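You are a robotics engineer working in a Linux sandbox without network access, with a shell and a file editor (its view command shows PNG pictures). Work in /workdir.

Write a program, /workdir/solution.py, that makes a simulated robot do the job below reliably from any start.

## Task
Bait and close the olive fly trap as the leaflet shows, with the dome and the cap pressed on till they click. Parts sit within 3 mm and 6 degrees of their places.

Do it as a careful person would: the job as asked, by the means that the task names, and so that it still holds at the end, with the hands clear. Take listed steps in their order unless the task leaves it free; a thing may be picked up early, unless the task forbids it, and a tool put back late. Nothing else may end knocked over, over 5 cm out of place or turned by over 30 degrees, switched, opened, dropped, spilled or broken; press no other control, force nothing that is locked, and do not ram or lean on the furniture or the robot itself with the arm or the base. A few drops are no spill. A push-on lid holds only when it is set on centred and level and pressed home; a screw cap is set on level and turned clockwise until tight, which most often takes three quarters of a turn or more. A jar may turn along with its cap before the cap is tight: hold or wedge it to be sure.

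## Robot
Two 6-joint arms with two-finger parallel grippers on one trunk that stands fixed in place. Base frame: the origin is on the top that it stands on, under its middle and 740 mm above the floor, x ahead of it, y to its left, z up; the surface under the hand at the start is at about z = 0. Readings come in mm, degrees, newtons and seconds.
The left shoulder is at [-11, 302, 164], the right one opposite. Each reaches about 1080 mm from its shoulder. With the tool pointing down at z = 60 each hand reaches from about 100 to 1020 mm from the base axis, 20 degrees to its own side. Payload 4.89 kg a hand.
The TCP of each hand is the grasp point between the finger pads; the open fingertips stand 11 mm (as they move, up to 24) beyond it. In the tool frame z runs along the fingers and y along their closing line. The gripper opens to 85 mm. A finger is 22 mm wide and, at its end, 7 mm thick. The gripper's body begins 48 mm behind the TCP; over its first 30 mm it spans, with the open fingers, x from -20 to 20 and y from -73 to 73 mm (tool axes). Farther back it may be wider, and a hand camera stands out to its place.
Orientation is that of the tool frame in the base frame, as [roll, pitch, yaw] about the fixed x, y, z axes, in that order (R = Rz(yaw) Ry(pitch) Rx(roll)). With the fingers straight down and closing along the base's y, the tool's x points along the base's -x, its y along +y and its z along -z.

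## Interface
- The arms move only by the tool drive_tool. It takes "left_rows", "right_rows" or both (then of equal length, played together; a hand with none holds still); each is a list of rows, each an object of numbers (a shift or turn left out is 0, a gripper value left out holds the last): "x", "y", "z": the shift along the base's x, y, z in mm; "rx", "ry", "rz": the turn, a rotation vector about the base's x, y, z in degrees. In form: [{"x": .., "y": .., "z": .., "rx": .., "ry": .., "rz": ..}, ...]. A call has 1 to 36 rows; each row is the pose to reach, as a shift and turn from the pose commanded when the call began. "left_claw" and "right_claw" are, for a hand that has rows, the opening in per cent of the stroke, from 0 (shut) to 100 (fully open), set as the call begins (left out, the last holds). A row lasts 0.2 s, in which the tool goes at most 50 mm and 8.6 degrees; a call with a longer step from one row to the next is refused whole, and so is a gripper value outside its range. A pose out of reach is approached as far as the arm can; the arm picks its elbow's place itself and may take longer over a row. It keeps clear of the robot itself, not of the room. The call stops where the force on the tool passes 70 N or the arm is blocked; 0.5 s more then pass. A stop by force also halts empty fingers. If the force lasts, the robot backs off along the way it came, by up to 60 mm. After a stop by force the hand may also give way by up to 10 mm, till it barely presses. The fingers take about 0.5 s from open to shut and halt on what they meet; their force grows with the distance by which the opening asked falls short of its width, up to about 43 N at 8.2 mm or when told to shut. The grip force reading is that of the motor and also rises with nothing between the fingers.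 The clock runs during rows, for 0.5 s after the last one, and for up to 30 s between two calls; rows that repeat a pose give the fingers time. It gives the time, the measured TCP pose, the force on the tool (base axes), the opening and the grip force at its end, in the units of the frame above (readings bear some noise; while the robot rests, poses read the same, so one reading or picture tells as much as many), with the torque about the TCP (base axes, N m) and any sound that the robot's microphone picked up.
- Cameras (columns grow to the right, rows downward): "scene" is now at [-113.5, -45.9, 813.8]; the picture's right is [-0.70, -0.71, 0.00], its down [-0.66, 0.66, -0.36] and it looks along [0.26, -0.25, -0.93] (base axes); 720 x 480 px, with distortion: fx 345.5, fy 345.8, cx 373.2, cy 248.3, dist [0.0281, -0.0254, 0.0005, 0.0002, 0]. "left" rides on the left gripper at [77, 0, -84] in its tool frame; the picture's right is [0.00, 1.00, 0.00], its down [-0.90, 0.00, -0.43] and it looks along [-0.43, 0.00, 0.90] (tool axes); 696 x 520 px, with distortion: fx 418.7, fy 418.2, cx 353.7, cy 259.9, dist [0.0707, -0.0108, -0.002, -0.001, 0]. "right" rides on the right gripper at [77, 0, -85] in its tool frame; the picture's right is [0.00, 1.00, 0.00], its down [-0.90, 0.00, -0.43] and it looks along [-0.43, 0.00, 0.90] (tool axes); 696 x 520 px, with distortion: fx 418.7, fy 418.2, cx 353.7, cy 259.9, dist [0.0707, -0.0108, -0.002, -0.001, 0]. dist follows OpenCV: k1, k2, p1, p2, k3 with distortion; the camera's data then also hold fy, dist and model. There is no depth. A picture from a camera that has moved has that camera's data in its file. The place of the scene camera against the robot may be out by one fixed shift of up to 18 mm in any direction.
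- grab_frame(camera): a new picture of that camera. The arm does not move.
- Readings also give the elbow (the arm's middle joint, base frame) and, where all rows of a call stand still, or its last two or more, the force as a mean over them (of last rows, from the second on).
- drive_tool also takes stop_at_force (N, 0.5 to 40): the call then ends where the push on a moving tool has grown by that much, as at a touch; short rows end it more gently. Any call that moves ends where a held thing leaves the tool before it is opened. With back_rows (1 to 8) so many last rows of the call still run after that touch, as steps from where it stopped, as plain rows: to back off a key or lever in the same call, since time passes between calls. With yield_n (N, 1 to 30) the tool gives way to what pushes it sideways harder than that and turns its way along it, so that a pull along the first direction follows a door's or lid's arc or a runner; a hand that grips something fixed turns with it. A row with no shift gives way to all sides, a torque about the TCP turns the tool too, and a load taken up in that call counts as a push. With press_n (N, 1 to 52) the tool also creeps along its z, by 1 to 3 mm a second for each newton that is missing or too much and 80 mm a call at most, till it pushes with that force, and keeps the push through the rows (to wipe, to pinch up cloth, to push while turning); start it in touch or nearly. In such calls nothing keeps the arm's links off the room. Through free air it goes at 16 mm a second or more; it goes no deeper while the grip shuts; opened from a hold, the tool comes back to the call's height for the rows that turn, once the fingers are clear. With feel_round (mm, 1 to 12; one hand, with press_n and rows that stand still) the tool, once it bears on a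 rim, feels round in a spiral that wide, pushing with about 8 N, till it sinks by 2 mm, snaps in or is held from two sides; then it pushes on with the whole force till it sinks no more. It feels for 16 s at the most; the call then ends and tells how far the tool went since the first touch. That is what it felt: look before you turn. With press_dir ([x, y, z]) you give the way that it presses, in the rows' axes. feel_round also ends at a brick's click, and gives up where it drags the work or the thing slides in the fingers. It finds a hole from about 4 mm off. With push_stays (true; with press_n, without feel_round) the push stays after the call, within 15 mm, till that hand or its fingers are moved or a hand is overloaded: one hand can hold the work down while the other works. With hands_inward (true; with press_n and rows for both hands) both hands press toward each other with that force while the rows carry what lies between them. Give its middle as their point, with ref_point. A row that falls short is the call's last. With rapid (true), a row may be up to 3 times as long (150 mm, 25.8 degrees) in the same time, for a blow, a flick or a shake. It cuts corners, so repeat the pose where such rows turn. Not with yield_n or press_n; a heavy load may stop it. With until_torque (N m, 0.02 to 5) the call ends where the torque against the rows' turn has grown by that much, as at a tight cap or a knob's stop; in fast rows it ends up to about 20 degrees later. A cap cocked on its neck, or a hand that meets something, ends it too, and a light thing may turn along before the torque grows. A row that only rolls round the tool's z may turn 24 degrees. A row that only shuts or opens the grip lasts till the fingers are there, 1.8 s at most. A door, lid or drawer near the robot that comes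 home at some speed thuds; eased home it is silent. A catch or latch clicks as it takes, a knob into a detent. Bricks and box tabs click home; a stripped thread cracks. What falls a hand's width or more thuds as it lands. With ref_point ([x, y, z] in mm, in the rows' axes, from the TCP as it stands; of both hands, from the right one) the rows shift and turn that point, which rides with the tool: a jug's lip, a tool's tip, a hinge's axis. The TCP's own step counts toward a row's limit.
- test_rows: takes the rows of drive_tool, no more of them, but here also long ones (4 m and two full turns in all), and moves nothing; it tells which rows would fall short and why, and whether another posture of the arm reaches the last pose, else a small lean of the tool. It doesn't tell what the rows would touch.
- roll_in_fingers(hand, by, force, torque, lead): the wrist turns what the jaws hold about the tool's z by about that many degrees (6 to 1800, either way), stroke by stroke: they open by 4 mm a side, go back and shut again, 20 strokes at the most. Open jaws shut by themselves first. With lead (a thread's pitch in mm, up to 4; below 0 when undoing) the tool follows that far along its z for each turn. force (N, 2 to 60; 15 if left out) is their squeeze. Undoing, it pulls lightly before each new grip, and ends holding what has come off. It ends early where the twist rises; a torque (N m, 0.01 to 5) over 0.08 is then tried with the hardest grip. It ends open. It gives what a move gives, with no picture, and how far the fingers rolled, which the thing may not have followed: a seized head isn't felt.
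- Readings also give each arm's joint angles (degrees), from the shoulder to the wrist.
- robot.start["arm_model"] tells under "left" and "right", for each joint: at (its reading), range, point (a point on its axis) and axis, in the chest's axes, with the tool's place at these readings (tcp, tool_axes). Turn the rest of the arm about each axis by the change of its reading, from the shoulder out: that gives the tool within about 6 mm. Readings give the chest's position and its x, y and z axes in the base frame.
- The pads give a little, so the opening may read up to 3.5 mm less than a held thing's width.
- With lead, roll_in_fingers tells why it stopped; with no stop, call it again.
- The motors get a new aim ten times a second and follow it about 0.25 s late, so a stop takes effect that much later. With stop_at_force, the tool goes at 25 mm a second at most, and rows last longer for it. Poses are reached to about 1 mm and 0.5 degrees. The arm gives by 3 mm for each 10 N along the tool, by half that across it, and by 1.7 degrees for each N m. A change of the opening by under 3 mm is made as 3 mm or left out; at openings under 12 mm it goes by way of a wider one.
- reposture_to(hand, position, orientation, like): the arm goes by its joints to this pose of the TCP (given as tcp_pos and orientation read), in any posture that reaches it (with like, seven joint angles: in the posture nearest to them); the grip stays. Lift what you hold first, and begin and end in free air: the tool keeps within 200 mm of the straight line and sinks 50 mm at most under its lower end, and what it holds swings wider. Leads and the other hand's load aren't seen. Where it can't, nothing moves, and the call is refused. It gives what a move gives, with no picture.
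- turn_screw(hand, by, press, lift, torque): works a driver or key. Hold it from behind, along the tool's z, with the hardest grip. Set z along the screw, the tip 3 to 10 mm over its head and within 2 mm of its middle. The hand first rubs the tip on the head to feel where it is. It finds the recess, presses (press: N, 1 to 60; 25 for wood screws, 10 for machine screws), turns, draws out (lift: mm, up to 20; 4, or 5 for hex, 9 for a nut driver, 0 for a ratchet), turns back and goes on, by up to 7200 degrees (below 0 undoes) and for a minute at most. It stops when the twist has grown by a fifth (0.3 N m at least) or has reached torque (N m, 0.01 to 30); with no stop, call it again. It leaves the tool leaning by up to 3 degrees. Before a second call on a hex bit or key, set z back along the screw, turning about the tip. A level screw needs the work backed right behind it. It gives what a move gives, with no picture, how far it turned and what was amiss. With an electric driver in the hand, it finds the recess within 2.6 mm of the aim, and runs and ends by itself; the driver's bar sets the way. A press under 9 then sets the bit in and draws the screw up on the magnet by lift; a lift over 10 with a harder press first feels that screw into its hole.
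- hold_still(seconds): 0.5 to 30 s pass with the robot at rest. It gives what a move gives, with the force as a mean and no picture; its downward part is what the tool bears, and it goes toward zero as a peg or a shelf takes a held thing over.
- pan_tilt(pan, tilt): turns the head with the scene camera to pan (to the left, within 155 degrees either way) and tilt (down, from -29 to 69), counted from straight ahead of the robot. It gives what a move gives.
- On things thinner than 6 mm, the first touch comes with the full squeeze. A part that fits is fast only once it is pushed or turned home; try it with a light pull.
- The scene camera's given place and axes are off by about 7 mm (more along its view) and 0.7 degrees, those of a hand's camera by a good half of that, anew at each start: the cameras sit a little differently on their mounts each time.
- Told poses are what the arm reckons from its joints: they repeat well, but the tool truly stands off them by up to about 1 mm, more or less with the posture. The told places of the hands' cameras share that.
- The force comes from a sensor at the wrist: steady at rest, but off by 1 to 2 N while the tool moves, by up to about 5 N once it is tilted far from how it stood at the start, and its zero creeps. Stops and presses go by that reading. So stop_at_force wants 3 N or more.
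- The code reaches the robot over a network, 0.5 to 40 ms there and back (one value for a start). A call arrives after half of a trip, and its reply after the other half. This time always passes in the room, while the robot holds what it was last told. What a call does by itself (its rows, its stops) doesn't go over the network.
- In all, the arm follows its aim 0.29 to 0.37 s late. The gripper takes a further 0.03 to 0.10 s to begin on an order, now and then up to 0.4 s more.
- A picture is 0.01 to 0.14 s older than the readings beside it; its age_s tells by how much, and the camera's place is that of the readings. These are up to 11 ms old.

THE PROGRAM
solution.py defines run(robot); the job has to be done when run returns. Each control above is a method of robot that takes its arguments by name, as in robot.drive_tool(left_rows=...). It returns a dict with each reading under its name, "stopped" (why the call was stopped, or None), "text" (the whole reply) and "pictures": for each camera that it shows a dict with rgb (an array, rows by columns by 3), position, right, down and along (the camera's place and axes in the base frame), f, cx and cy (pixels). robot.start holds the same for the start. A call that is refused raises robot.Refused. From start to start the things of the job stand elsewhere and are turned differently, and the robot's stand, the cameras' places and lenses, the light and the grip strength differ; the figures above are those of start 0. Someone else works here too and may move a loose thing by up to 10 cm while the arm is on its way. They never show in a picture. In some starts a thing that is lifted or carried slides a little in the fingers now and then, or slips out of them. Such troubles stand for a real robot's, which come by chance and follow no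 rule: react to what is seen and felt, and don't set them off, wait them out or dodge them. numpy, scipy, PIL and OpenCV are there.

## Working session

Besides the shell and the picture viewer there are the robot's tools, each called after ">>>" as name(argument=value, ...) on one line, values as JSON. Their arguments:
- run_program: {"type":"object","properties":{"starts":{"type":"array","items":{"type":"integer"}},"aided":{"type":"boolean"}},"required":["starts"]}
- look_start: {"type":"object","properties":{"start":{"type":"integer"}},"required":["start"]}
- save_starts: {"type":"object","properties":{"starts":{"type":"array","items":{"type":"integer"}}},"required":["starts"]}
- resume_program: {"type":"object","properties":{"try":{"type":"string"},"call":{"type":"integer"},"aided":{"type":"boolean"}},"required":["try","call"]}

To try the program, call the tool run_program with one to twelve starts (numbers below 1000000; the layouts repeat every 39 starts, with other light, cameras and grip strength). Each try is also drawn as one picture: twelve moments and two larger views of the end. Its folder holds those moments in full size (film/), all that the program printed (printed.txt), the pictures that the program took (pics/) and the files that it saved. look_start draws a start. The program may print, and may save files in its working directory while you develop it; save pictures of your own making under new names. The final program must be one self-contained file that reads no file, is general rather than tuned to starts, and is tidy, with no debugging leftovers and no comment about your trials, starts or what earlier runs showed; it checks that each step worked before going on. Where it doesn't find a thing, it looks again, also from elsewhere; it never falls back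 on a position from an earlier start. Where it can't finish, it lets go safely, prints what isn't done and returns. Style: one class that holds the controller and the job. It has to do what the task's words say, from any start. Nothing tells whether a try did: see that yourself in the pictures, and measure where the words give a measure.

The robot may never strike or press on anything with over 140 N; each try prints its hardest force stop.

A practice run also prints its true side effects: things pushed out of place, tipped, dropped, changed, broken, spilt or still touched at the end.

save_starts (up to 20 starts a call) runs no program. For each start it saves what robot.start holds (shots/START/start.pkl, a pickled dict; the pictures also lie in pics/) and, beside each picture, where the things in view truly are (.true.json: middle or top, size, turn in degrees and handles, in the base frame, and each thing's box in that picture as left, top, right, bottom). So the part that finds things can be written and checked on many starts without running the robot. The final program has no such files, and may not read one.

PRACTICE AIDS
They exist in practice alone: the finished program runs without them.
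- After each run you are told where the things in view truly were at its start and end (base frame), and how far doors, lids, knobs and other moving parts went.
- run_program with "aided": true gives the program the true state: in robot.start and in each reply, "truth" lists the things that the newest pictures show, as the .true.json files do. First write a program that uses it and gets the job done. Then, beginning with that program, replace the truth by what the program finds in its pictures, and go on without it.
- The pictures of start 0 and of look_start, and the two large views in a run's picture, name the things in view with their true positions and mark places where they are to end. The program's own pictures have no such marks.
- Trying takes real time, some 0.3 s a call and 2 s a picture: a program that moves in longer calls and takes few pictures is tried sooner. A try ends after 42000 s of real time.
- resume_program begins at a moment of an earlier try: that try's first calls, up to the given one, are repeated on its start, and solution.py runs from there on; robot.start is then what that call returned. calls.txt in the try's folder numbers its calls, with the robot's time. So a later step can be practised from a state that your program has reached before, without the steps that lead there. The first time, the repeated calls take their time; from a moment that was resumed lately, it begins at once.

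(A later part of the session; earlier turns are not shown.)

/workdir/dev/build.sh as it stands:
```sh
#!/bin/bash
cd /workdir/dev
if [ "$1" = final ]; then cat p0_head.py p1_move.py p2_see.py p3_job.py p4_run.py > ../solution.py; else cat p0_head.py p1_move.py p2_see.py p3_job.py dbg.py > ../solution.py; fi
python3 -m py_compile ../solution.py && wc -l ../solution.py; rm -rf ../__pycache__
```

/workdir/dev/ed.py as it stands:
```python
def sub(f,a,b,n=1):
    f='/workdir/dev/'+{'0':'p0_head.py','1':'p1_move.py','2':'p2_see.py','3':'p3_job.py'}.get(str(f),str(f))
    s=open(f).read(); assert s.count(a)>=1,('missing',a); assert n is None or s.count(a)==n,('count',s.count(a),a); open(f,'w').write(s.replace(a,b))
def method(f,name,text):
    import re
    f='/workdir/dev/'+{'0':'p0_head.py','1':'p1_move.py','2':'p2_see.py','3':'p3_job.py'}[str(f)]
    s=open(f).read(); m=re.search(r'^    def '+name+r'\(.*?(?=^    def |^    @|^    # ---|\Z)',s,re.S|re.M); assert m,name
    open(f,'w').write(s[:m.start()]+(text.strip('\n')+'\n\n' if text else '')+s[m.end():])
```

```bash
cd /workdir/dev; sed -n 1,360p p3_job.py
```

```text
    # ------------------------------------------------------------------ keeping track

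    def trap(self):
        """The bowl and what has been stacked on it."""
        kinds = ['bowl'] + [kind for kind in self.done if kind != 'tablet'] if self.bowl else []
        return [part_at(kind, self.bowl.foot + SEATS[kind][0] * UP) for kind in kinds]

    def landmark(self):
        """The part that the trap is found by."""
        return self.trap()[:2][-1]

    def on_trap(self, part):
        return self.bowl and apart(middle(part), self.bowl.foot) < 67

    def seats(self, kind):
        """The places that a part of a kind may still go to."""
        if kind == 'tablet':
            return [self.cup_place(self.bowl, cup) for cup in np.delete(self.cups, self.filled)]
        return [self.bowl.foot + SEATS[kind][0] * UP]

    def in_hand(self):
        """The held part in the base frame. The cap is thin, and narrows between the fingers."""
        place, axes = self.measured(self.hand)
        give = max(1 - self.read('opening') / self.held.width, 0) * (self.held.kind == 'cap')
        return part_at(self.held.kind, place + axes @ self.held.foot, axes @ self.held.axis,
                       np.eye(3) - give * np.outer(axes[:, 1], axes[:, 1]))

    def lacking(self, kind):
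        """How many parts of a kind are not accounted for."""
        return STEPS.count(kind) - self.done.count(kind) - sum(p.kind == kind for p in self.loose + [self.held] if p)

    def doubt(self, view, part):
        """How far a view may misplace a part."""
        return 2 + 0.025 * np.linalg.norm(part.foot - view.place)

    def sightings(self, view, kind, floor=0):
        """The parts of a kind that a view shows on the work top, clear of the robot and the leaflet."""
        found = []
        for part in self.spot(view, kind, floor):
            behind = self.leaflet and (part.foot - self.leaflet.foot) @ bearing(self.leaflet.yaw) > 20
            on_robot = self.from_robot(np.r_[part.foot, extent(kind)[0]][None]) < -35
            if part.foot[0] > -130 and not behind and not on_robot:
                part.doubt = self.doubt(view, part) / part.cover.score / part.cover.ground
                found.append(part)
        return found

    def take_stock(self, view):
        """Bring what is known of the trap and the loose parts up to date with a view."""
        self.blank_leaflet(view)
        mark = self.landmark() if self.bowl else part_at('bowl', 0 * UP)
        for seen in self.sightings(view, mark.kind, mark.foot[2])[:1]:
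            shift = apart(seen.foot, mark.foot)
            if not self.bowl or seen.doubt < self.bowl.doubt or seen.doubt < shift < 150:
                self.bowl = part_at('bowl', seen.foot * [1, 1, 0])
                self.bowl.doubt = seen.doubt
        known = []
        for part in self.loose:
            cover = self.overlap(view, part)
            if not cover or cover.bare < 0.3 + self.doubt(view, part) / extent(part.kind)[0] / 2:
                part.doubt += 1
                known.append(part)

        def sure(part):
            return (any(part.kind == other.kind and apart(middle(part), middle(other)) < 25 for other in known)
                    or part.cover.score * part.cover.ground > 0.6)

        def distinct(part, other):
            small, large = sorted(extent(p.kind)[0] for p in (part, other))
            least = large + (small - 4 + min(0.3 * part.doubt, 12)) * (other.kind == part.kind)
            return apart(middle(part), middle(other)) > least or COLOURS[other.kind] not in ('yellow', COLOURS[part.kind])

        seen = [part for kind in sorted(set(STEPS[len(self.done):])) for part in self.sightings(view, kind)]
        self.loose = []
        for part in sorted(known + seen, key=lambda p: (not sure(p), p.doubt)):
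            if (sure(part) or self.lacking(part.kind) > 0) and all(distinct(part, p) for p in self.loose + self.trap()[:1]):
                self.loose.append(part)

    def forget(self, part):
        self.loose = [other for other in self.loose if other is not part]

    def lose(self, kind):
        """Note that a part may lie anywhere and any way up."""
        self.upset.add(kind)
        self.mislaid = True

    def near(self, part):
        """The other parts that may hide some of a part."""
        parts = self.loose + self.trap() + ([self.in_hand()] if self.held else [])
        return [other for other in parts if apart(other.foot, part.foot) < 150
                and (other.kind != part.kind or np.linalg.norm(middle(other) - middle(part)) > 18)]

    def fit_resting(self, view, part):
        """Fit a part that stands, lies or is propped up."""
        if abs(part.axis[2]) > 0.999:
            return self.refine([view], part, (5, 5, 0, 0, 0), others=self.near(part))
        part = resting(part.kind, middle(part) * [1, 1, 0], tilt_of(part), direction(part.axis))
        side = unit(np.cross(UP, part.axis))
        frame = np.column_stack([UP, side, np.cross(UP, side)])
        lift, tip = (1, 6) if tilt_of(part) < PROPPED else (0.1, 0) if part.kind in RODS else (0.5, 2)
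        return self.refine([view], part, (lift, 5, 5, 15, tip), (4, 3, 2, 1), self.near(part), frame)

    def fit_on_trap(self, view, kind):
        """Fit a part that sits in or near its seat, perhaps high or askew."""
        def fit_from(part):
            fit = self.refine([view], part, (2, 2, 2, 3, 3), (3, 2, 1), self.near(part))
            cover = self.overlap(view, fit)
            fit.support *= bool(cover and cover.score > 0.08)
            return fit

        fit = best_fit(fit_from(part_at(kind, seat)) for seat in self.seats(kind))
        if fit.support < (0.75 if kind == 'dome' else 0.6) and kind != 'tablet':
            seen = self.centre_on(view, part_at(kind, self.seats(kind)[0]))
            places = [seen.foot + lift * UP for lift in ((-33, -18, -3) if kind == 'dome' else (0, 8))]
            guesses = [part for place in places for part in [part_at(kind, place)] + ways_to_lean(kind, place)]
            fit = best_fit([fit] + [fit_from(part) for part in self.likeliest(view, guesses)])
        return fit

    def find_again(self, view, part):
        """The part nearest to where one was, placed exactly from a hand's view."""
        if self.on_trap(part):
            fit = self.refine([view], part, (3, 3, 1, 3, 3), others=self.near(part))
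        else:
            self.take_stock(view)
            near = [other for other in self.loose if other.kind == part.kind and apart(other.foot, part.foot) < 150]
            if not near:
                raise Setback(f'the {part.kind} is no longer there')
            part = min(near, key=lambda other: apart(middle(other), middle(part)))
            fit = self.fit_resting(view, part)
            fallen, place = part.kind in self.upset, middle(part) * [1, 1, 0]
            if fit.support < (0.85 if fallen else 0.6):
                guesses = self.likeliest(view, ways_to_rest(part.kind, place))
                fit = best_fit([fit] + [self.fit_resting(view, guess) for guess in guesses])
            if fit.support < 0.75 and fallen and part.kind not in RODS:
                fits = [self.fit_resting(view, guess) for guess in self.likeliest(view, ways_to_lean(part.kind, place))]
                fit = best_fit([fit] + [f for f in fits if tilt_of(f) > 4 and f.support > fit.support + 0.1])
        if fit.support < 0.55:
            self.forget(part)
            raise Setback(f'the {part.kind} does not look as it should')
        part.foot, part.axis, part.doubt = fit.foot, fit.axis, 1
        return part

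    def find_trap(self, view):
        """Place the trap and its cups exactly from a hand's view; tells whether it was where it was thought to be."""
        mark = self.landmark()
        fit = self.fit_resting(view, mark)
        if fit.support < 0.7:
            fit = best_fit([fit] + [self.refine([view], seen, (5, 5, 0, 0, 0), (8, 4, 2, 1), self.near(mark))
                                    for seen in self.spot(view, mark.kind, mark.foot[2])[:1]])
        if fit.support < (0.4 if apart(fit.foot, mark.foot) < 2 else 0.55):
            raise Setback('the trap is not to be seen where it was')
        self.bowl.foot, self.bowl.doubt = fit.foot * [1, 1, 0], 1
        if mark.kind == 'bowl' and not (self.held and self.held.kind == 'dome'):
            self.cups = self.cups + wrap(3 * (self.cup_angle(view, self.bowl) - self.cups[0])) / 3
        return apart(fit.foot, mark.foot) < 5

    def fit_held(self, view):
        """Measure how the part sits in the fingers, where it may have slid; tells whether that worked."""
        place, axes = self.measured(self.hand)
        part = self.in_hand()
        pad = place + axes[:, 2] * (fingertip(self.held.width) - 5)

        def fit_from(across, along, tipped):
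            tip = turn(axes[:, 1], tipped)
            foot = pad + tip @ (part.foot - pad) + axes @ [across, 0, along]
            return self.refine([view], part_at(part.kind, foot, tip @ part.axis, part.squeeze),
                               (2, 1, 1, 0.5, 3), (3, 2, 1), frame=axes)

        fit = fit_from(0, 0, 0)
        if fit.support < 0.7:
            fit = max((fit_from(*slide) for slide in product((-5, 0, 5), (-8, -4, 0, 4, 8), (-10, 0, 10))),
                      key=lambda f: f.support - 0.01 * np.linalg.norm(f.foot - part.foot))
        if fit.support > 0.5:
            self.held.foot, self.held.axis = (fit.foot - place) @ axes, fit.axis @ axes
            if part.kind == 'cap':
                self.held.loop = self.loop_angle(view, fit) - tool_pose(place, axes)[5]
        return fit.support > 0.5

    # ------------------------------------------------------------------ looking round

    def look_over(self, pan=0, tilt=62):
        """Take stock with the head's camera, and see where the leaflet stands."""
        self.robot.pan_tilt(pan=pan, tilt=tilt)
        view = self.look('scene')
        if pan == 0:
            leaflet = self.spot_leaflet(view)
            if not self.leaflet or leaflet.score > self.leaflet.score - 0.08 * bool(self.calibrated):
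                self.leaflet = leaflet
                self.overview = self.overview if self.calibrated else view
        self.take_stock(view)

    def survey(self, kinds):
        """Rest both arms and look round, from more and more places, until the trap and some kinds are found."""
        def found():
            return self.bowl and all(self.lacking(kind) <= 0 for kind in kinds)

        hand, self.hand = self.hand, 'left'
        self.make_room(self.rests('left')[:1])
        for self.hand, count in (('left', 1), ('right', 5)):
            for rest in self.rests(self.hand)[:count]:
                if (self.hand == 'left' or not found()) and self.go(rest):
                    self.look_over()
                    self.take_stock(self.look())
        self.hand = hand
        for pan in (-45, 40):
            if not found():
                self.look_over(pan, 69)

    def search(self, kind):
        """Look for a missing part on the trap, and then all round."""
        if self.hand in self.calibrated:
            with suppress(NoWay):
                self.search_trap(kind)
        if not self.bowl or self.lacking(kind) > 0:
            self.survey([kind])
            self.upset.add(kind)
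        if not self.bowl or self.lacking(kind) > 0:
            raise Setback(f"the {kind if self.bowl else 'bowl'} is not in sight")

    def search_trap(self, kind):
        """Count a part that has fallen into its seat, and take back one that has fallen beside it."""
        self.travel(self.over(self.bowl.foot, SEATS[kind][0] + extent(kind)[1] + np.array([100, 75, 50])))
        view = self.look()
        if kind != 'dome':
            self.find_trap(view)
        fit = self.fit_on_trap(view, kind)
        if fit.support > 0.55 and self.is_home(fit) and kind not in SNAPS:
            self.count(fit)
        elif kind == 'tablet':
            self.clear_bowl(view)
        elif fit.support > 0.55 and self.on_trap(fit):
            self.pick(fit, grip_on(kind))
        elif fit.support > 0.55:
            fit.doubt = 1
            self.loose.append(fit)

    def calibrate(self, part):
        """Work out how the working hand's camera sits, from views of the trap from several sides.

        Where the hand cannot get over the trap, the part that it is to take serves instead.
        """
        top = max(piece.foot[2] + extent(piece.kind)[1] for piece in self.trap())
        by_trap = len(self.over(self.bowl.foot, [top + 40])) > 8
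        top = top if by_trap else surface(part, 30)[:, 2].max() + 20
        self.travel(self.over((self.bowl if by_trap else part).foot, top + np.array([140, 100, 60])), 85)
        views = [self.look()]
        self.take_stock(views[0])
        mark = self.landmark() if by_trap else part
        for _ in range(3):
            poses = self.over(mark.foot, top + np.array([40, 70, 100]))
            used = [direction(view.axes[:, 2]) for view in views[1:]] or [self.aims[self.hand][5] + 90]
            spread = np.minimum(abs(wrap(poses[:, 5:] - used)).min(1), 90)
            self.travel(poses[np.argsort(-spread.round(-1), kind='stable')], 85)
            views.append(self.look())
        fit = mark
        for _ in range(2):
            fit = self.refine(views, fit, (10, 10, 0, 0, 0), (12, 8, 4, 2, 1), self.near(mark),
                              mount_slack=(4, 4, 4, 0.4, 0.4, 0.4))
        if fit.support < 0.65:
            self.mounts[self.hand] = np.zeros(6)
            raise Setback(f'the views of the {mark.kind} do not agree')
        if by_trap:
            self.bowl.foot = fit.foot * [1, 1, 0]
            self.find_trap(views[-1])
        if not self.calibrated:
            error = fit.foot - self.centre_on(self.overview, fit).foot
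            if np.linalg.norm(error) < 35:
                self.mounts['scene'][:3] += error
                self.leaflet.foot += error
        self.calibrated.add(self.hand)

    # ------------------------------------------------------------------ choosing

    def seat_poses(self, hand, grip):
        """The tool poses at which a gripped part is home."""
        places = self.seats(grip.kind)
        if grip.kind != 'tablet':
            yaws = YAWS + self.cups[0] + 90 - grip.loop
            return standing(grip, places[0], yaws[::4] if grip.kind == 'cap' else yaws)
        cups = direction(places - self.bowl.foot)
        headings = self.heading(hand, standing(grip, places, cups))[0]
        return standing(grip, places, headings + np.clip(wrap(cups - headings), -171, 171))

    @contextmanager
    def trying(self, grip, place):
        """Remember a place as barred to the working hand and a grip if there is no way to it."""
        try:
            yield
        except NoWay:
            self.barred.append((self.hand, grip.lean, place))
            raise

    def is_barred(self, hand, grip, place):
        return any((arm, lean) == (hand, grip.lean) and apart(spot, place) < 50 for arm, lean, spot in self.barred)

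    def ease(self, hand, grip, poses, target):
        """Merit of the best of some poses for a hand, with the other one away, and that pose."""
        if self.is_barred(hand, grip, target.foot):
            return -1, poses[0]
        merit = self.merit(hand, poses, grip.width + 16, target)
        return merit.max(), poses[merit.argmax()]

    def ease_of_taking(self, hand, part, lean=0):
        grip = grip_on(part.kind, lean)
        return self.ease(hand, grip, taking(grip, part), part)

    def ease_of_setting(self, hand, grip, place):
        """Merit of each pose for setting a part down; one that is left lying has to allow the next grip."""
        grips = [grip]
        if grip.tilt:
            grips.append(grip_on(grip.kind, np.sign(grip.lean) * (grip.tilt - 45), grip.tilt))
        return np.min([self.merit(hand, setting(each, place), each.width + 16) for each in grips], 0)

    def hemmed_in(self, hand):
        """Whether the closed trap will stand in the way of an arm's shoulder."""
        return apart(self.bowl.foot, SHOULDERS[hand]) < 260

    def choose(self, kind):
        """The hand to seat a part of a kind with, the part, and the poses for taking and seating it.

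        There are no poses if the part has to be stood up or brought to that hand first.
        """
        grip, options = grip_on(kind), []
        for hand, part in product(SHOULDERS, (part for part in self.loose if part.kind == kind)):
            seating, home = self.ease(hand, grip, self.seat_poses(hand, grip), self.bowl)
            getting, pose = self.ease_of_taking(hand, part)
            direct = getting > 0 and tilt_of(part) < PROPPED
            worth = min(seating, getting) + 12 * (hand == self.hand) if direct else seating - 100
            worth -= 150 * (kind != 'tablet' and self.hemmed_in(hand))
            if seating > 0:
                options.append((worth, hand, part, np.array([pose, home]) if direct else None))
        if not options:
            self.hindrances += 1
            raise Setback(f'no hand reaches the place of the {kind}')
        return max(options, key=lambda option: option[0])[1:]

    def free_place(self, hand, grip, taker, near):
        """A place on bare wood where a hand can set a part down and the taker can get at it; None if there is none."""
        grid = np.stack(np.meshgrid(np.arange(130, 520, 30.0), np.arange(-330, 340, 30), [0]), -1).reshape(-1, 3)
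        space, options = self.space(grip.kind, grid), []
        for i in np.argsort(0.1 * apart(grid, near) - np.minimum(space, 80)):
            part = part_at(grip.kind, grid[i])
            cover = self.overlap(self.overview, part)
            free = space[i] > 15 and cover and cover.bare > 0.85
            if free and len(options) < 12 and not self.is_barred(hand, grip, grid[i]):
                merit = min(self.ease_of_setting(hand, grip, grid[i]).max(), self.ease_of_taking(taker, part)[0])
                if merit > 0:
                    options.append((merit + 0.2 * min(space[i], 80) - 0.02 * apart(grid[i], near), grid[i]))
        return max(options, key=lambda option: option[0], default=(0, None))[1]

    def strokes(self, part):
        """Ways to slide a part toward open ground, best first: a hand, and its poses at either end.

        The shut fingers draw the open bowl by its wall, and push anything else from behind.
        """
        centre, options = middle(part) * [1, 1, 0], []
        inside = part.kind == 'bowl' and 'dome' not in self.done
        leans = [(0, 0)] + [(30, 0), (-30, 0), (0, 30), (0, -30)] * (not inside)
        for hand, angle in product(SHOULDERS, YAWS[::2]):
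            way = bearing(angle)
            track = centre + way * np.linspace(0, SLIDE, 5)[:, None]
```

```bash
cd /workdir/dev; sed -n 361,700p p3_job.py; cat p4_run.py; cat e21.py; cat stockchk.py
```

```text
            space, far = self.space(part.kind, track, part), apart(track, OPEN_GROUND)
            gain = far[0] - far[-1]
            worth = gain if part.kind == 'bowl' else min(space[-1], 50) + 0.2 * gain + 15 * abs(part.axis @ way)
            if worth < 5 or space.min() < min(space[0], 6) - 2 or far[-1] > max(far[0], 330):
                continue
            ahead, slack, height = (42, 8, 33) if inside else (min((surface(part, 30) - centre) @ way) - 24, 13, 9)
            starts = np.array([[*centre + way * ahead + height * UP, *lean, angle + yaw]
                               for lean in leans for yaw in YAWS[::6]])
            starts[:, :3] -= fingertip(0) * tool_axes(starts)[..., 2]
            ends = starts + np.r_[way * (SLIDE + slack), 0, 0, 0]
            merit = np.minimum(self.merit(hand, starts, 0, part if inside else None), self.merit(hand, ends, 0, part))
            options += [(worth + 0.5 * merit[i] - 8 * starts[i, 3:5].any(), hand, np.array([starts[i], ends[i]]))
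                        for i in np.argsort(-merit)[:3] if merit[i] > 0]
        return [option[1:] for option in sorted(options, key=lambda option: -option[0])]

    # ------------------------------------------------------------------ handling

    def approach(self, part, grip):
        """Bring the open fingers over a part, looking from high up and from close by.

        Gives the part and the pose to grip it at.
        """
        opening, tilt = grip.width + 16, tilt_of(part)

        def hover():
            tips = self.hand_balls(taking(grip, part)[:1], opening)[0, :4, 2].min() - 6
            return surface(part, 30)[:, 2].max() + 15 + 20 * (part.kind == 'cap') - tips

        poses = self.ranked(taking(grip, part), opening, part)[:3] + RAISED * hover()
        above = self.over(middle(part), [surface(part, 30)[:, 2].max() + 130])[:3]
        high = np.r_[above, poses + RAISED * 90] if grip.lean else np.r_[poses + RAISED * 90, above]
        self.travel(np.r_[high, poses[:2] + RAISED * 30], opening)
        for close_by in (False, True, True, True):
            aimed = self.aims[self.hand] - RAISED * hover()
            view = self.look()
            part = self.find_again(view, part)
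            if abs(tilt_of(part) - tilt) > 15:
                raise Setback(f'the {part.kind} does not rest as it seemed to')
            poses = taking(grip, part) if tilt_of(part) > 1 else standing(grip, part.foot, [aimed[5]])
            off = np.linalg.norm(np.c_[poses[:, :2] - aimed[:2], wrap(poses[:, 5] - aimed[5]) / 2], axis=1)
            if close_by and off.min() < 6:
                if part.kind == 'cap':
                    grip.loop = self.loop_angle(view, part) - aimed[5]
                return part, poses[off.argmin()]
            self.travel(self.ranked(taking(grip, part), opening, part) + RAISED * hover(), depth=hover())
        raise Setback(f'the {part.kind} does not stay in one place')

    def close_on(self, grip, widths, height):
        """Shut the fingers on a part that is to lie between two widths, and rise."""
        opening = self.read('opening')
        self.set_fingers(grip.width - 12)
        if not widths[0] < self.read('opening') < widths[1]:
            self.set_fingers(opening)
            self.rise(height + 20)
            raise Setback(f'the fingers did not close on the {grip.kind}')
        self.held = grip
        self.rise(height)

    def pick(self, part, grip):
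        """Take a part and lift it."""
        with self.trying(grip, part.foot):
            part, goal = self.approach(part, grip)
        above = np.r_[goal[:2], self.aims[self.hand][2], goal[3:]]
        self.move(above)
        self.forget(part)
        if not self.drive(np.r_[self.line(above, goal, 4), [goal]], stop_at_force=6):
            self.move(above, 20)
            raise Setback(f'the fingers met something on their way to the {part.kind}')
        self.close_on(grip, (grip.width - 8, grip.width + 3), 30 if self.on_trap(part) else 15)

    def clear_bowl(self, view):
        """Lift a tablet that lies loose in the bowl, with the fingers reaching down between its wall and its cone."""
        def strays():
            taken = [self.cup_place(self.bowl, cup) for cup in self.cups[self.filled]]
            return [middle(part) for part in self.spot(view, 'tablet', SEATS['tablet'][0])
                    if self.on_trap(part) and all(apart(middle(part), cup) > 12 for cup in taken)]

        if not strays():
            return
        for height in (65, 7):
            stray = strays()[0]
            yaws = direction(stray - self.bowl.foot) + np.array([0, 180, 8, -8, 172, 188])
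            place = self.bowl.foot + unit((stray - self.bowl.foot) * [1, 1, 0]) * 38 + (fingertip(33) + height) * UP
            poses = self.ranked(np.array([[*place, 0, 0, yaw] for yaw in yaws]), 33, self.bowl)
            if height > 50:
                self.travel(poses, 33, depth=58)
                view = self.look()
            if not len(poses) or not strays():
                raise Setback('the tablet in the bowl is out of reach')
        goal = poses[abs(wrap(poses[:, 5] - self.aims[self.hand][5])).argmin()]
        self.move(goal + RAISED * 45, 10)
        self.lower(goal, 45, 0)
        grip = grip_on('tablet')
        grip.sound = False
        self.close_on(grip, (15, 31), 50)

    def shove(self, part):
        """Slide a part out of a place where the hands cannot deal with it."""
        self.barred, self.hindrances = [], 0
        for self.hand, stroke in self.strokes(part)[:12]:
            with suppress(NoWay):
                self.make_room(stroke)
                self.travel(stroke[:1] + RAISED * 100, 60, depth=100)
                break
        else:
            self.forget(part)
            raise Setback(f'no hand can get at the {part.kind}')
        before, part.doubt = middle(part), 60
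        self.take_stock(self.look())
        part = min(self.loose + [self.bowl], key=lambda other: apart(middle(other), before))
        if apart(middle(part), before) > 15:
            raise Setback('the part to be slid is not where it seemed to be')
        start, end = stroke + np.r_[(middle(part) - before)[:2], 0, 0, 0, 0]
        self.follow(self.line(self.aims[self.hand], start + RAISED * 75), 0)
        slid = all(self.drive(self.line(self.aims[self.hand], goal, 4), stop_at_force=8) for goal in (start, end))
        if slid:
            part.foot = part.foot + SLIDE * unit(end[:3] - start[:3])
            self.move(end + (start - end) / 10)
        part.doubt = 60
        self.rise(100)
        self.set_fingers(60)
        self.take_stock(self.look())
        if not slid:
            raise Setback(f'the {part.kind} does not slide')

    def lower(self, goal, guided=0, past=3):
        """Sink in small steps to a pose, or a little past it, until something bears; gives the height left.

        Below some height the part is guided, and the steps may be longer.
        """
        self.unloaded = self.read('ft_force')[2]
        height = self.aims[self.hand][2] - goal[2]
        while height > -past:
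            height -= 5 if 7 < height < guided else 2
            if not self.drive(np.array([goal + RAISED * height])) or self.push() > (2.5 if height < 3 else 4.5):
                break
        return self.read('tcp_pos')[2] - goal[2]

    def push(self):
        return self.read('ft_force')[2] - self.unloaded

    def press(self):
        """Push down, harder and harder, until a click is heard; tells whether one was."""
        for _ in range(20):
            if self.clicked or self.push() > 55:
                break
            self.drive(np.array([self.aims[self.hand] - RAISED * 1.5]), loaded=True)
        return self.clicked

    def release(self, spare, height):
        """Take the load off, open the fingers by some mm and rise."""
        self.drive(np.array([self.aims[self.hand] + RAISED * max(0.3 * self.push() - 0.3, 0)] * 2), loaded=True)
        width, self.held = max(self.held.width, self.read('opening')), None
        self.set_fingers(width + spare)
        self.rise(height)

    def set_down(self, taker):
        """Set the held part on the work top, where the taker can get at it."""
        grip = self.held
        place = self.free_place(self.hand, grip, taker, self.aims[self.hand])
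        if place is None:
            raise Setback(f'there is no free place for the {grip.kind}')
        merit = self.ease_of_setting(self.hand, grip, place)
        poses = self.ranked(setting(grip, place)[merit > 0.3 * merit.max()], grip.width + 16)
        with self.trying(grip, place):
            yaw = self.travel(poses + RAISED * 60, depth=60)[5]
        sure = self.fit_held(self.look())
        goal = setting(grip, place, [yaw])[0]
        self.move(goal + RAISED * (6 if sure else 14), 10)
        if self.lower(goal, past=12) > 12:
            self.rise(40)
            raise Setback('something lies where the part was to be set down')
        part = resting(grip.kind, place, grip.tilt, yaw + 180 * (grip.lean > 0))
        part.doubt = 10
        self.loose.append(part)
        self.release(16, 70)

    def bring(self, part, taker):
        """Move a part, with whichever hand can get at it, to where the taker can; stand it up as far as one grip allows."""
        tilt, options = tilt_of(part), []
        leans = (0, 15, 30, 45) if tilt < PROPPED else (35, 45, 55, 90, 110, 130, 165)
        for hand, lean in product(SHOULDERS, {sign * lean for lean in leans for sign in (1, -1)}):
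            merit, pose = self.ease_of_taking(hand, part, lean)
            for end in (0,) + FALLS[part.kind]:
                grip = grip_on(part.kind, lean, end)
                grip.sound = False
                balls = self.hand_balls(setting(grip, OPEN_GROUND, [0]), grip.width + 16)[0]
                if merit > 0 and end < tilt + 5 and min(balls[:, 2] - balls[:, 3]) > 0:
                    strain = abs(pose[4]) + abs(abs(lean) - end)
                    options.append((merit - 0.15 * strain - 0.5 * end + 5 * (hand == self.hand), hand, grip, pose))
        for _, hand, grip, pose in sorted(options, key=lambda option: -option[0])[:8]:
            if self.free_place(hand, grip, taker, part.foot) is not None:
                self.hand = hand
                self.make_room(pose[None])
                if hand not in self.calibrated:
                    return self.calibrate(part)
                self.pick(part, grip)
                return self.set_down(taker)
        if part.kind in self.upset and part.doubt > 5 and self.hand in self.calibrated:
            with suppress(NoWay):
                self.travel(self.over(middle(part), extent(part.kind)[1] + np.array([130, 100, 170])), 60)
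                return self.find_again(self.look(), part)
        return self.shove(part)

    def fetch(self, kind):
        """Take a part of a kind with a hand that can seat it, or do what that needs first."""
        hand, part, poses = self.choose(kind)
        if poses is None:
            return self.bring(part, hand)
        if kind == 'dome' and any(self.hemmed_in(arm) for arm in SHOULDERS):
            for other in self.loose:
                if self.ease_of_taking(hand, other)[0] < 0:
                    return self.bring(other, hand)
        self.hand = hand
        self.make_room(poses)
        if hand in self.calibrated:
            return self.pick(part, grip_on(kind))
        try:
            return self.calibrate(part)
        except NoWay:
            self.hindrances += 1
            raise

    def line_up(self):
        """Bring the held part over its seat by looking at both; gives the tool pose at which it is home."""
        kind = self.held.kind
        opening = self.held.width + 16
        entry = SEATS[kind][1] - SEATS[kind][0]
        lifts = {'tablet': [65, entry + 8], 'dome': [30]}.get(kind, [entry + 15])
        for _ in range(6):
            stands = self.ranked(self.seat_poses(self.hand, self.held), opening, self.bowl) + RAISED * lifts[0]
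            if kind == 'dome':
                stands[:, :3] -= 130 * bearing(stands[:, 5])
                clear = np.min(self.room(self.hand, stands, opening, self.held, alone=True), 0)
                stands = stands[np.argsort(clear < 15, kind='stable')]
            yaw = self.travel(stands, depth=lifts[0] * (kind != 'dome'))[5]
            view = self.look()
            if not self.fit_held(view):
                self.held.sound = False
                raise Setback(f'the {kind} does not sit in the fingers as it should')
            stayed = self.find_trap(view)
            place = min(self.seats(kind), key=lambda seat: apart(seat, self.in_hand().foot))
            if stayed and (kind == 'dome' or apart(place, self.in_hand().foot) < 12):
                lifts = lifts[1:]
            if not lifts:
                if kind == 'cap':
                    yaw += wrap(6 * (self.cups[0] + 90 - self.held.loop - yaw)) / 6
                home = standing(self.held, place, [yaw])[0]
                if kind == 'dome':
                    self.travel([home + RAISED * 30], depth=30)
                self.move(home + RAISED * (entry + 6), 5)
                return home
        raise Setback('the trap does not stay in one place')

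    def is_home(self, part):
        return tilt_of(part) < 6 and any(np.linalg.norm(part.foot - seat) < 3 for seat in self.seats(part.kind))

    def count(self, part):
        """Note that a part is in its place."""
        if part.kind == 'tablet':
            self.filled.append(abs(wrap(self.cups - direction(part.foot - self.bowl.foot))).argmin())
        self.done.append(part.kind)
        self.barred, self.bumps, self.hindrances = [], [], 0

    def seat(self):
        """Put the held part in its place, press it home if it snaps on, and check it."""
        kind = self.held.kind
        try:
            home = self.line_up()
        except NoWay:
            self.held.sound = False
            self.hindrances += 1
            raise
        self.clicked = False
        entry = SEATS[kind][1] - SEATS[kind][0]
        left = self.lower(home, entry - 6)
        if not (-3 < left < 3.5 and (kind not in SNAPS or self.press())):
            self.held.sound = False
            self.move(home + RAISED * (entry + 12), 5)
            raise Setback(f'the {kind} did not go home')
        part = self.in_hand()
        self.release(4.6 if kind == 'tablet' else 14, 50)
        if kind not in SNAPS:
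            view = self.look()
            self.find_trap(view)
            part = self.fit_on_trap(view, kind)
            if part.support < 0.45 or not self.is_home(part):
                self.lose(kind)
                raise Setback(f'the {kind} does not sit right')
        self.count(part)

    # ------------------------------------------------------------------ the job

    def advance(self, kind):
        """Do the next thing that brings a part of a kind nearer to its place."""
        if self.held:
            return self.seat() if self.held.sound else self.set_down(self.hand)
        mislaid, self.mislaid = self.mislaid, False
        if not self.bowl or self.lacking(kind) > 0 and (mislaid or all(part.kind != kind for part in self.loose)):
            return self.search(kind)
        self.look_over()
        if self.hindrances > 1:
            return self.shove(self.bowl)
        return self.fetch(kind) if any(part.kind == kind for part in self.loose) else None

    def stand_back(self):
        """Raise the working hand and look again."""
        with suppress(Setback, self.robot.Refused):
            self.travel(np.r_[self.over(self.aims[self.hand], (300, 250))[:4], self.rests(self.hand)])
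            self.take_stock(self.look())
        self.look_over()

    def run(self):
        for self.hand in SHOULDERS:
            self.drive(self.line(self.aims[self.hand], self.aims[self.hand] + RAISED * max(450 - self.aims[self.hand][2], 0)))
        self.look_over()
        with suppress(Setback, self.robot.Refused):
            self.survey(STEPS)
        setbacks = 0
        for _ in range(120):
            if len(self.done) == len(STEPS) or setbacks > 24:
                break
            try:
                self.advance(STEPS[len(self.done)])
            except (Setback, self.robot.Refused) as setback:
                print(f'Setback: {setback}.')
                setbacks += 1
                self.stand_back()
        for _ in range(3):
            with suppress(Setback, self.robot.Refused):
                if self.held:
                    self.set_down(self.hand)
        with suppress(Setback, self.robot.Refused):
            self.travel(self.rests(self.hand))
        undone = STEPS[len(self.done):]
        print(f"Not done: {', '.join(undone)}." if undone else 'The trap is baited and closed.')


def run(robot):
    TrapJob(robot).run()
from ed import *
sub(3,"""            together = any(p is part for p in known) == any(p is other for p in known)
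            return (apart(middle(part), middle(other)) > large + (small + 8 - 11 * together) * (other.kind == part.kind)
                    or COLOURS[other.kind] not in ('yellow', COLOURS[part.kind]))
""","""            least = large + (small - 4 + min(0.3 * part.doubt, 12)) * (other.kind == part.kind)
            return apart(middle(part), middle(other)) > least or COLOURS[other.kind] not in ('yellow', COLOURS[part.kind])
""")
"""replay take_stock over logged tries and report phantoms / misses"""
from off import *
import glob
for run in sorted(sum((glob.glob('/workdir/runs/'+a+'*') for a in sys.argv[1:]),[])):
    try: L=pickle.load(open(run+'/log.pkl','rb'))
    except Exception: continue
    o=[]; T={}
    for i,l in enumerate(L[:45]):
        if not l['job']['leaflet'] or l['job']['held'] or len(l['job']['done'])>2: continue
        J,v=load(l); J.take_stock(v)
        n=sum(p.kind=='tablet' for p in J.loose)+len(J.done)
        if n>3 or any(sum(p.kind==k for p in J.loose)>1 for k in('dome','basket','lure','cap')): o.append((i,[(p.kind[0],*middle(p)[:2].round().astype(int).tolist(),round(p.doubt)) for p in J.loose if J.lacking(p.kind)<0]))
    print(run[-12:],len(o),o[:2])
```

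```bash
cd /workdir/dev; cat > e22.py <<'EOF'
from ed import *
sub(3,"""            least = large + (small - 4 + min(0.3 * part.doubt, 12)) * (other.kind == part.kind)
""","""            slack = min(0.3 * part.doubt - 4, 8) if part.kind in self.upset else 8
            least = large + (small + slack) * (other.kind == part.kind)
""")
EOF
python3 e22.py; ./build.sh; (python3 stockchk.py 024 > a.txt 2>&1 & python3 stockchk.py 028 > b.txt 2>&1; wait); cut -c1-260 a.txt b.txt; cat dbg.py; cat sim.py
```

```text
1617 ../solution.py
/024_start19 18 [(11, [('t', 355, -325, 10), ('t', 163, -376, 11), ('t', 563, -145, 21), ('t', 396, -151, 25)]), (12, [('t', 163, -376, 11), ('t', 355, -325, 13), ('t', 563, -145, 21), ('t', 396, -151, 25)])]
/024_start26 0 []
/024_start28 0 []
/024_start29 1 [(27, [('t', 157, -140, 2), ('t', 332, 40, 19)])]
/024_start30 0 []
/024_start31 0 []
/024_start32 0 []
/024_start33 0 []
/024_start35 0 []
/024_start36 0 []
/024_start37 0 []
/024_start38 3 [(36, [('b', 245, -510, 15), ('b', 133, -36, 38)]), (37, [('b', 245, -510, 16), ('b', 133, -36, 39)])]
028_start303 0 []
028_start308 0 []
028_start314 0 []
028_start319 0 []
028_start323 0 []
028_start327 0 []
028_start331 7 [(8, [('t', 362, -325, 13), ('t', 160, -381, 13), ('t', 390, -150, 23), ('t', 419, -153, 42)]), (9, [('t', 365, -327, 10), ('t', 160, -381, 14), ('t', 390, -150, 24), ('t', 419, -153, 43)])]
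028_start336 0 []
028_start341 0 []
028_start345 0 []
import pickle, traceback, time
np.set_printoptions(precision=1, suppress=True, linewidth=200)
KIND={'fly trap bowl':'bowl','bait tablet':'tablet','lure basket':'basket','scent lure':'lure','clear trap dome':'dome','hanger cap':'cap'}
class Tap:
    def __init__(s,robot,job): s._r=robot; s._j=job; s.start=robot.start; s.Refused=robot.Refused
    def __getattr__(s,name):
        f=getattr(s._r,name)
        def call(**kw):
            r=f(**kw); j=s._j; j.calls+=1
            if name=='grab_frame': j.last_pic=r
            elif name=='drive_tool':
                h='left' if 'left_rows' in kw else 'right'
                j.say(f"  #{j.calls} t{r['time']} {h[0]} n{len(kw[h+'_rows'])}",r[h+'_tcp_pos'],r[h+'_orientation'],'F',r[h+'_ft_force'],'o',r[h+'_opening'],r[h+'_finger_force'],r.get('heard') or '',(r['stopped'] or '')[:150])
                j.fmax=max(j.fmax,np.linalg.norm(r[h+'_ft_force']))
            elif name=='test_rows' and 'fall short' in r['text']: j.say('  VETO',r['text'][-260:])
            return r
        return call
INJECT=[]
class Dbg(TrapJob):
    def follow(s,poses,opening=None):
        if s.held and s.held.sound and len(poses)>4 and s.inject and s.inject[0][0]==s.held.kind and s.aims[s.hand][2]<150:
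            kind,where=s.inject.pop(0); k=min(int(s.rng.integers(3,7)),len(poses)-2) if where=='early' else max(len(poses)-int(s.rng.integers(1,5)),2)
            s.drive(poses[:k]); w=s.held.width; s.held=None
            s.drive(poses[k:k+3],w+20); s.say('INJECTED DROP',kind,where,k,len(poses)); s.lose(kind); raise Setback(f'INJECTED {kind} {where}')
        super().follow(poses,opening)
    def __init__(s,robot):
        s.calls=0; s.out=open('dbg.txt','w'); s.log=[]; s.fmax=0; s.quiet=False; s.inject=list(INJECT); s.rng=np.random.default_rng()
        super().__init__(Tap(robot,s))
    def say(s,*a): print(*a,file=s.out,flush=True)
    def look(s,camera=None):
        v=super().look(camera); p=dict(s.last_pic['pictures'][v.camera]); p['rgb']=cv2.imencode('.png',np.ascontiguousarray(p['rgb']))[1]
        s.log.append(dict(tag=f'#{s.calls}',cam=v.camera,pic=p,state={k:x for k,x in s.reading.items() if k not in('pictures','arm_model')},truth=s.last_pic.get('truth'),
            job={k:pickle.loads(pickle.dumps(getattr(s,k))) for k in ('upset','mounts','hand','loose','bowl','cups','filled','done','held','leaflet','wood')}))
        s.say(f'LOOK {len(s.log)-1} {v.camera} #{s.calls}',' '.join(f"{KIND[t['name']]}{t['centre']}".replace('.0','').replace(' ','') for t in s.last_pic.get('truth') or [] if t['name'] in KIND))
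        return v
    def refine(s,views,part,*a,**k):
        f=super().refine(views,part,*a,**k)
        if s.quiet: return f
        s.say('   fit',part.kind,f.foot,'d',f.foot-part.foot,'tilt',slant(f.axis)[:2],f'sup {f.support:.2f} n{f.borne_out}')
        return f
    def take_stock(s,v):
        super().take_stock(v); s.say('   stock',' '.join(f'{p.kind}({p.foot[0]:.0f},{p.foot[1]:.0f})~{p.doubt:.0f}' for p in [s.bowl]+s.loose if p))
def _wrap(name):
    def f(s,*a,**k):
        s.say(name.upper(),s.hand,*[getattr(x,'kind',x if isinstance(x,str) else '') for x in a],f'#{s.calls}')
        s.quiet=name=='fit_held'
        try: r=getattr(TrapJob,name)(s,*a,**k)
        except Setback as e: s.say(' !!',name,e); raise
        s.quiet=False
        if name=='calibrate': s.say('   mount',np.round(s.mounts[s.hand],2).tolist(),'scene',s.mounts['scene'][:3],'leaflet',s.leaflet)
        if name=='fit_held': s.say('   held',r,s.held.kind,s.held.foot,slant(DOWN@s.held.axis)[:2],'mid',middle(s.in_hand()))
        if name in('lower','press'): s.say('   ->',name,r,'push',round(s.push(),1))
        return r
    setattr(Dbg,name,f)
for _n in ('survey','calibrate','pick','seat','bring','set_down','fit_held','lower','press','make_room','advance','search','search_trap','clear_bowl','stand_back','shove'): _wrap(_n)
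def run(robot):
    j=Dbg(robot); t=time.time()
    try: j.run()
    except Exception: traceback.print_exc(limit=-4); j.say(traceback.format_exc())
    print('calls',j.calls,'pics',len(j.log),'real',round(time.time()-t),'fmax',round(j.fmax))
    pickle.dump(j.log,open('log.pkl','wb'))
"""Kinematic dry run of the planner: python3 sim.py first last seed [drop]"""
import sys,pickle,time,io,contextlib,traceback
from plan_test import *
np.set_printoptions(precision=0,suppress=True,linewidth=200)
class Refused(Exception): pass
class Sim(TrapJob):
    def __init__(s,n,seed,drop):
        s.rng=rng=np.random.default_rng(seed*100+n); W=world(n)
        super().__init__(SimpleNamespace(start=dict(st),Refused=Refused,pan_tilt=lambda **k:None))
        s.true=W.loose; s.tb=W.bowl; s.tl=W.leaflet; s.tc=W.cups; s.ev=[]; s.worst=[99,99]; s.drop=drop; s.rowsn=0; s.grasped=None
        if seed:
            things=s.true+[s.tb]
            for k in rng.permutation(len(things))[:3]:
                p=things[k]
                for _ in range(50):
                    q=p.foot+bearing(rng.uniform(0,360))*rng.uniform(30,100); r=extent(p.kind)[0]
                    if s.ok(q,r,p): p.foot=q; break
            s.tc=s.tc+rng.uniform(0,120)
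        if drop:
            p=s.true[rng.integers(len(s.true))]; t=rng.choice(FALLS[p.kind][:2]); q=resting(p.kind,p.foot,t,rng.uniform(0,360)); p.foot,p.axis=q.foot,q.axis; p.doubt=1; s.ev.append(f'[{p.kind} {t} {p.foot[:2]}]')
        s.aims={'left':np.array([560,100.,450,0,0,0]),'right':np.array([560,-280.,450,0,0,0])}; s.sync()
    def ok(s,q,r,p):
        return (all(apart(q,o.foot)>r+extent(o.kind)[0]+25 for o in s.true+[s.tb] if o is not p) and (q-s.tl.foot)@bearing(s.tl.yaw)<-r-30
          and all(apart(q,sh)>r+(115 if p.kind=='bowl' else 100) for sh in SHOULDERS.values()) and apart(q,0*q)>r+75 and q[0]>-20+r and q[1]>-560)
    def sync(s):
        for h,a in s.aims.items():
            s.reading[h+'_tcp_pos']=a[:3].copy(); s.reading[h+'_orientation']=Rotation.from_matrix(tool_axes(a)).as_euler('xyz',degrees=True)
    def drive(s,poses,opening=None,loaded=False,**k):
        s.rowsn+=len(poses)
        if opening is not None: s.reading[s.hand+'_opening']=opening
        P=np.r_[[s.aims[s.hand]],poses]; U=s.unwound(P)
        if abs(np.diff(U[:,5])).max()>8.6: s.ev.append('YAWJUMP')
        if s.bowl:
            g,m=s.room(s.hand,poses,s.read('opening'),s.held)
            if m.min()<s.worst[1]: s.worst[1]=m.min(); s.where=(sys._getframe(3).f_code.co_name,s.hand,poses[m.argmin()])
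        s.aims[s.hand]=poses[-1].copy(); s.sync(); return True
    def in_reach(s,poses): return s.room(s.hand,poses,30,things=[])[1].min()>-10
    def look(s,c=None): return SimpleNamespace(axes=np.column_stack([UP,UP,bearing(s.aims[s.hand][5])]))
    def spot_leaflet(s,v): s.tl.score=1; return s.tl
    def take_stock(s,v):
        s.loose=list(s.true); s.bowl=s.tb
    def find_again(s,v,p): s.take_stock(v); return min((o for o in s.loose if o.kind==p.kind),key=lambda o:apart(o.foot,p.foot))
    def find_trap(s,v): s.cups=s.tc; return True
    def fit_held(s,v): return True
    def fit_on_trap(s,v,k): p=s.last; p.support=1; return p
    def refine(s,v,p,*a,**k): p.support=1; return p
    def centre_on(s,v,p): return p
    def loop_angle(s,v,c): return s.rng.uniform(0,180)
    def overlap(s,v,p): return SimpleNamespace(bare=float(p.foot[0]>120))
    def lower(s,goal,*a,**k): s.drive(s.line(s.aims[s.hand],goal)); return 0
    def press(s): return True
    def push(s): return 0
    def close_on(s,grip,w,h):
        s.held=grip; s.reading[s.hand+'_opening']=grip.width; m=middle(s.in_hand()); p=min(s.true,key=lambda o:np.linalg.norm(middle(o)-m))
        assert np.linalg.norm(middle(p)-m)<1 and abs(p.axis@s.in_hand().axis)>.999,'grasp'
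        s.true=[o for o in s.true if o is not p]; s.ev.append(s.hand[0].upper()+grip.kind[0]+(f'{grip.lean}>{grip.tilt}' if not grip.sound else '')); s.rise(h)
    def shove(s,p):
        s.ev.append('SHOVE'+p.kind); assert s.ev.count('SHOVE'+p.kind)<5,'shoves'; super().shove(p)
    def forget(s,p): s.loose=[o for o in s.loose if o is not p]
    def release(s,sp,h):
        s.last=p=s.in_hand()
        if not s.on_trap(p):
            assert abs(surface(p,5)[:,2].min())<.5 and np.linalg.norm(p.foot-s.loose[-1].foot)<1,'set'; s.true.append(s.loose[-1])
        super().release(sp,h)
if __name__=='__main__':
  a=[int(x) for x in sys.argv[1:]]; bad=0
  for n in range(a[0],a[1]+1):
    J=Sim(n,a[2],len(a)>3 and a[3]); t=time.time(); o=io.StringIO(); __import__("signal").signal(14,lambda *x:1/0); __import__("signal").alarm(60)
    try:
        with contextlib.redirect_stdout(o): J.run()
    except Exception: o.write(traceback.format_exc(limit=-9))
    L=o.getvalue().strip().split('\n'); ok=len(J.done)==7
    if not ok or len(L)>1 or J.worst[1]<-3 or len(J.ev)>7+2*(len(a)>3) or 'v' in __import__('os').environ.get('V',''):
        print(n,'OK ' if ok else 'BAD',' '.join(J.ev),f'rows {J.rowsn} m{J.worst[1]:.0f}',J.where if J.worst[1]<-3 else '',f'{time.time()-t:.0f}s',list(dict.fromkeys(x.replace('Setback: ','') for x in L[:-1]+L[-1:]*(not ok))),flush=True)
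```

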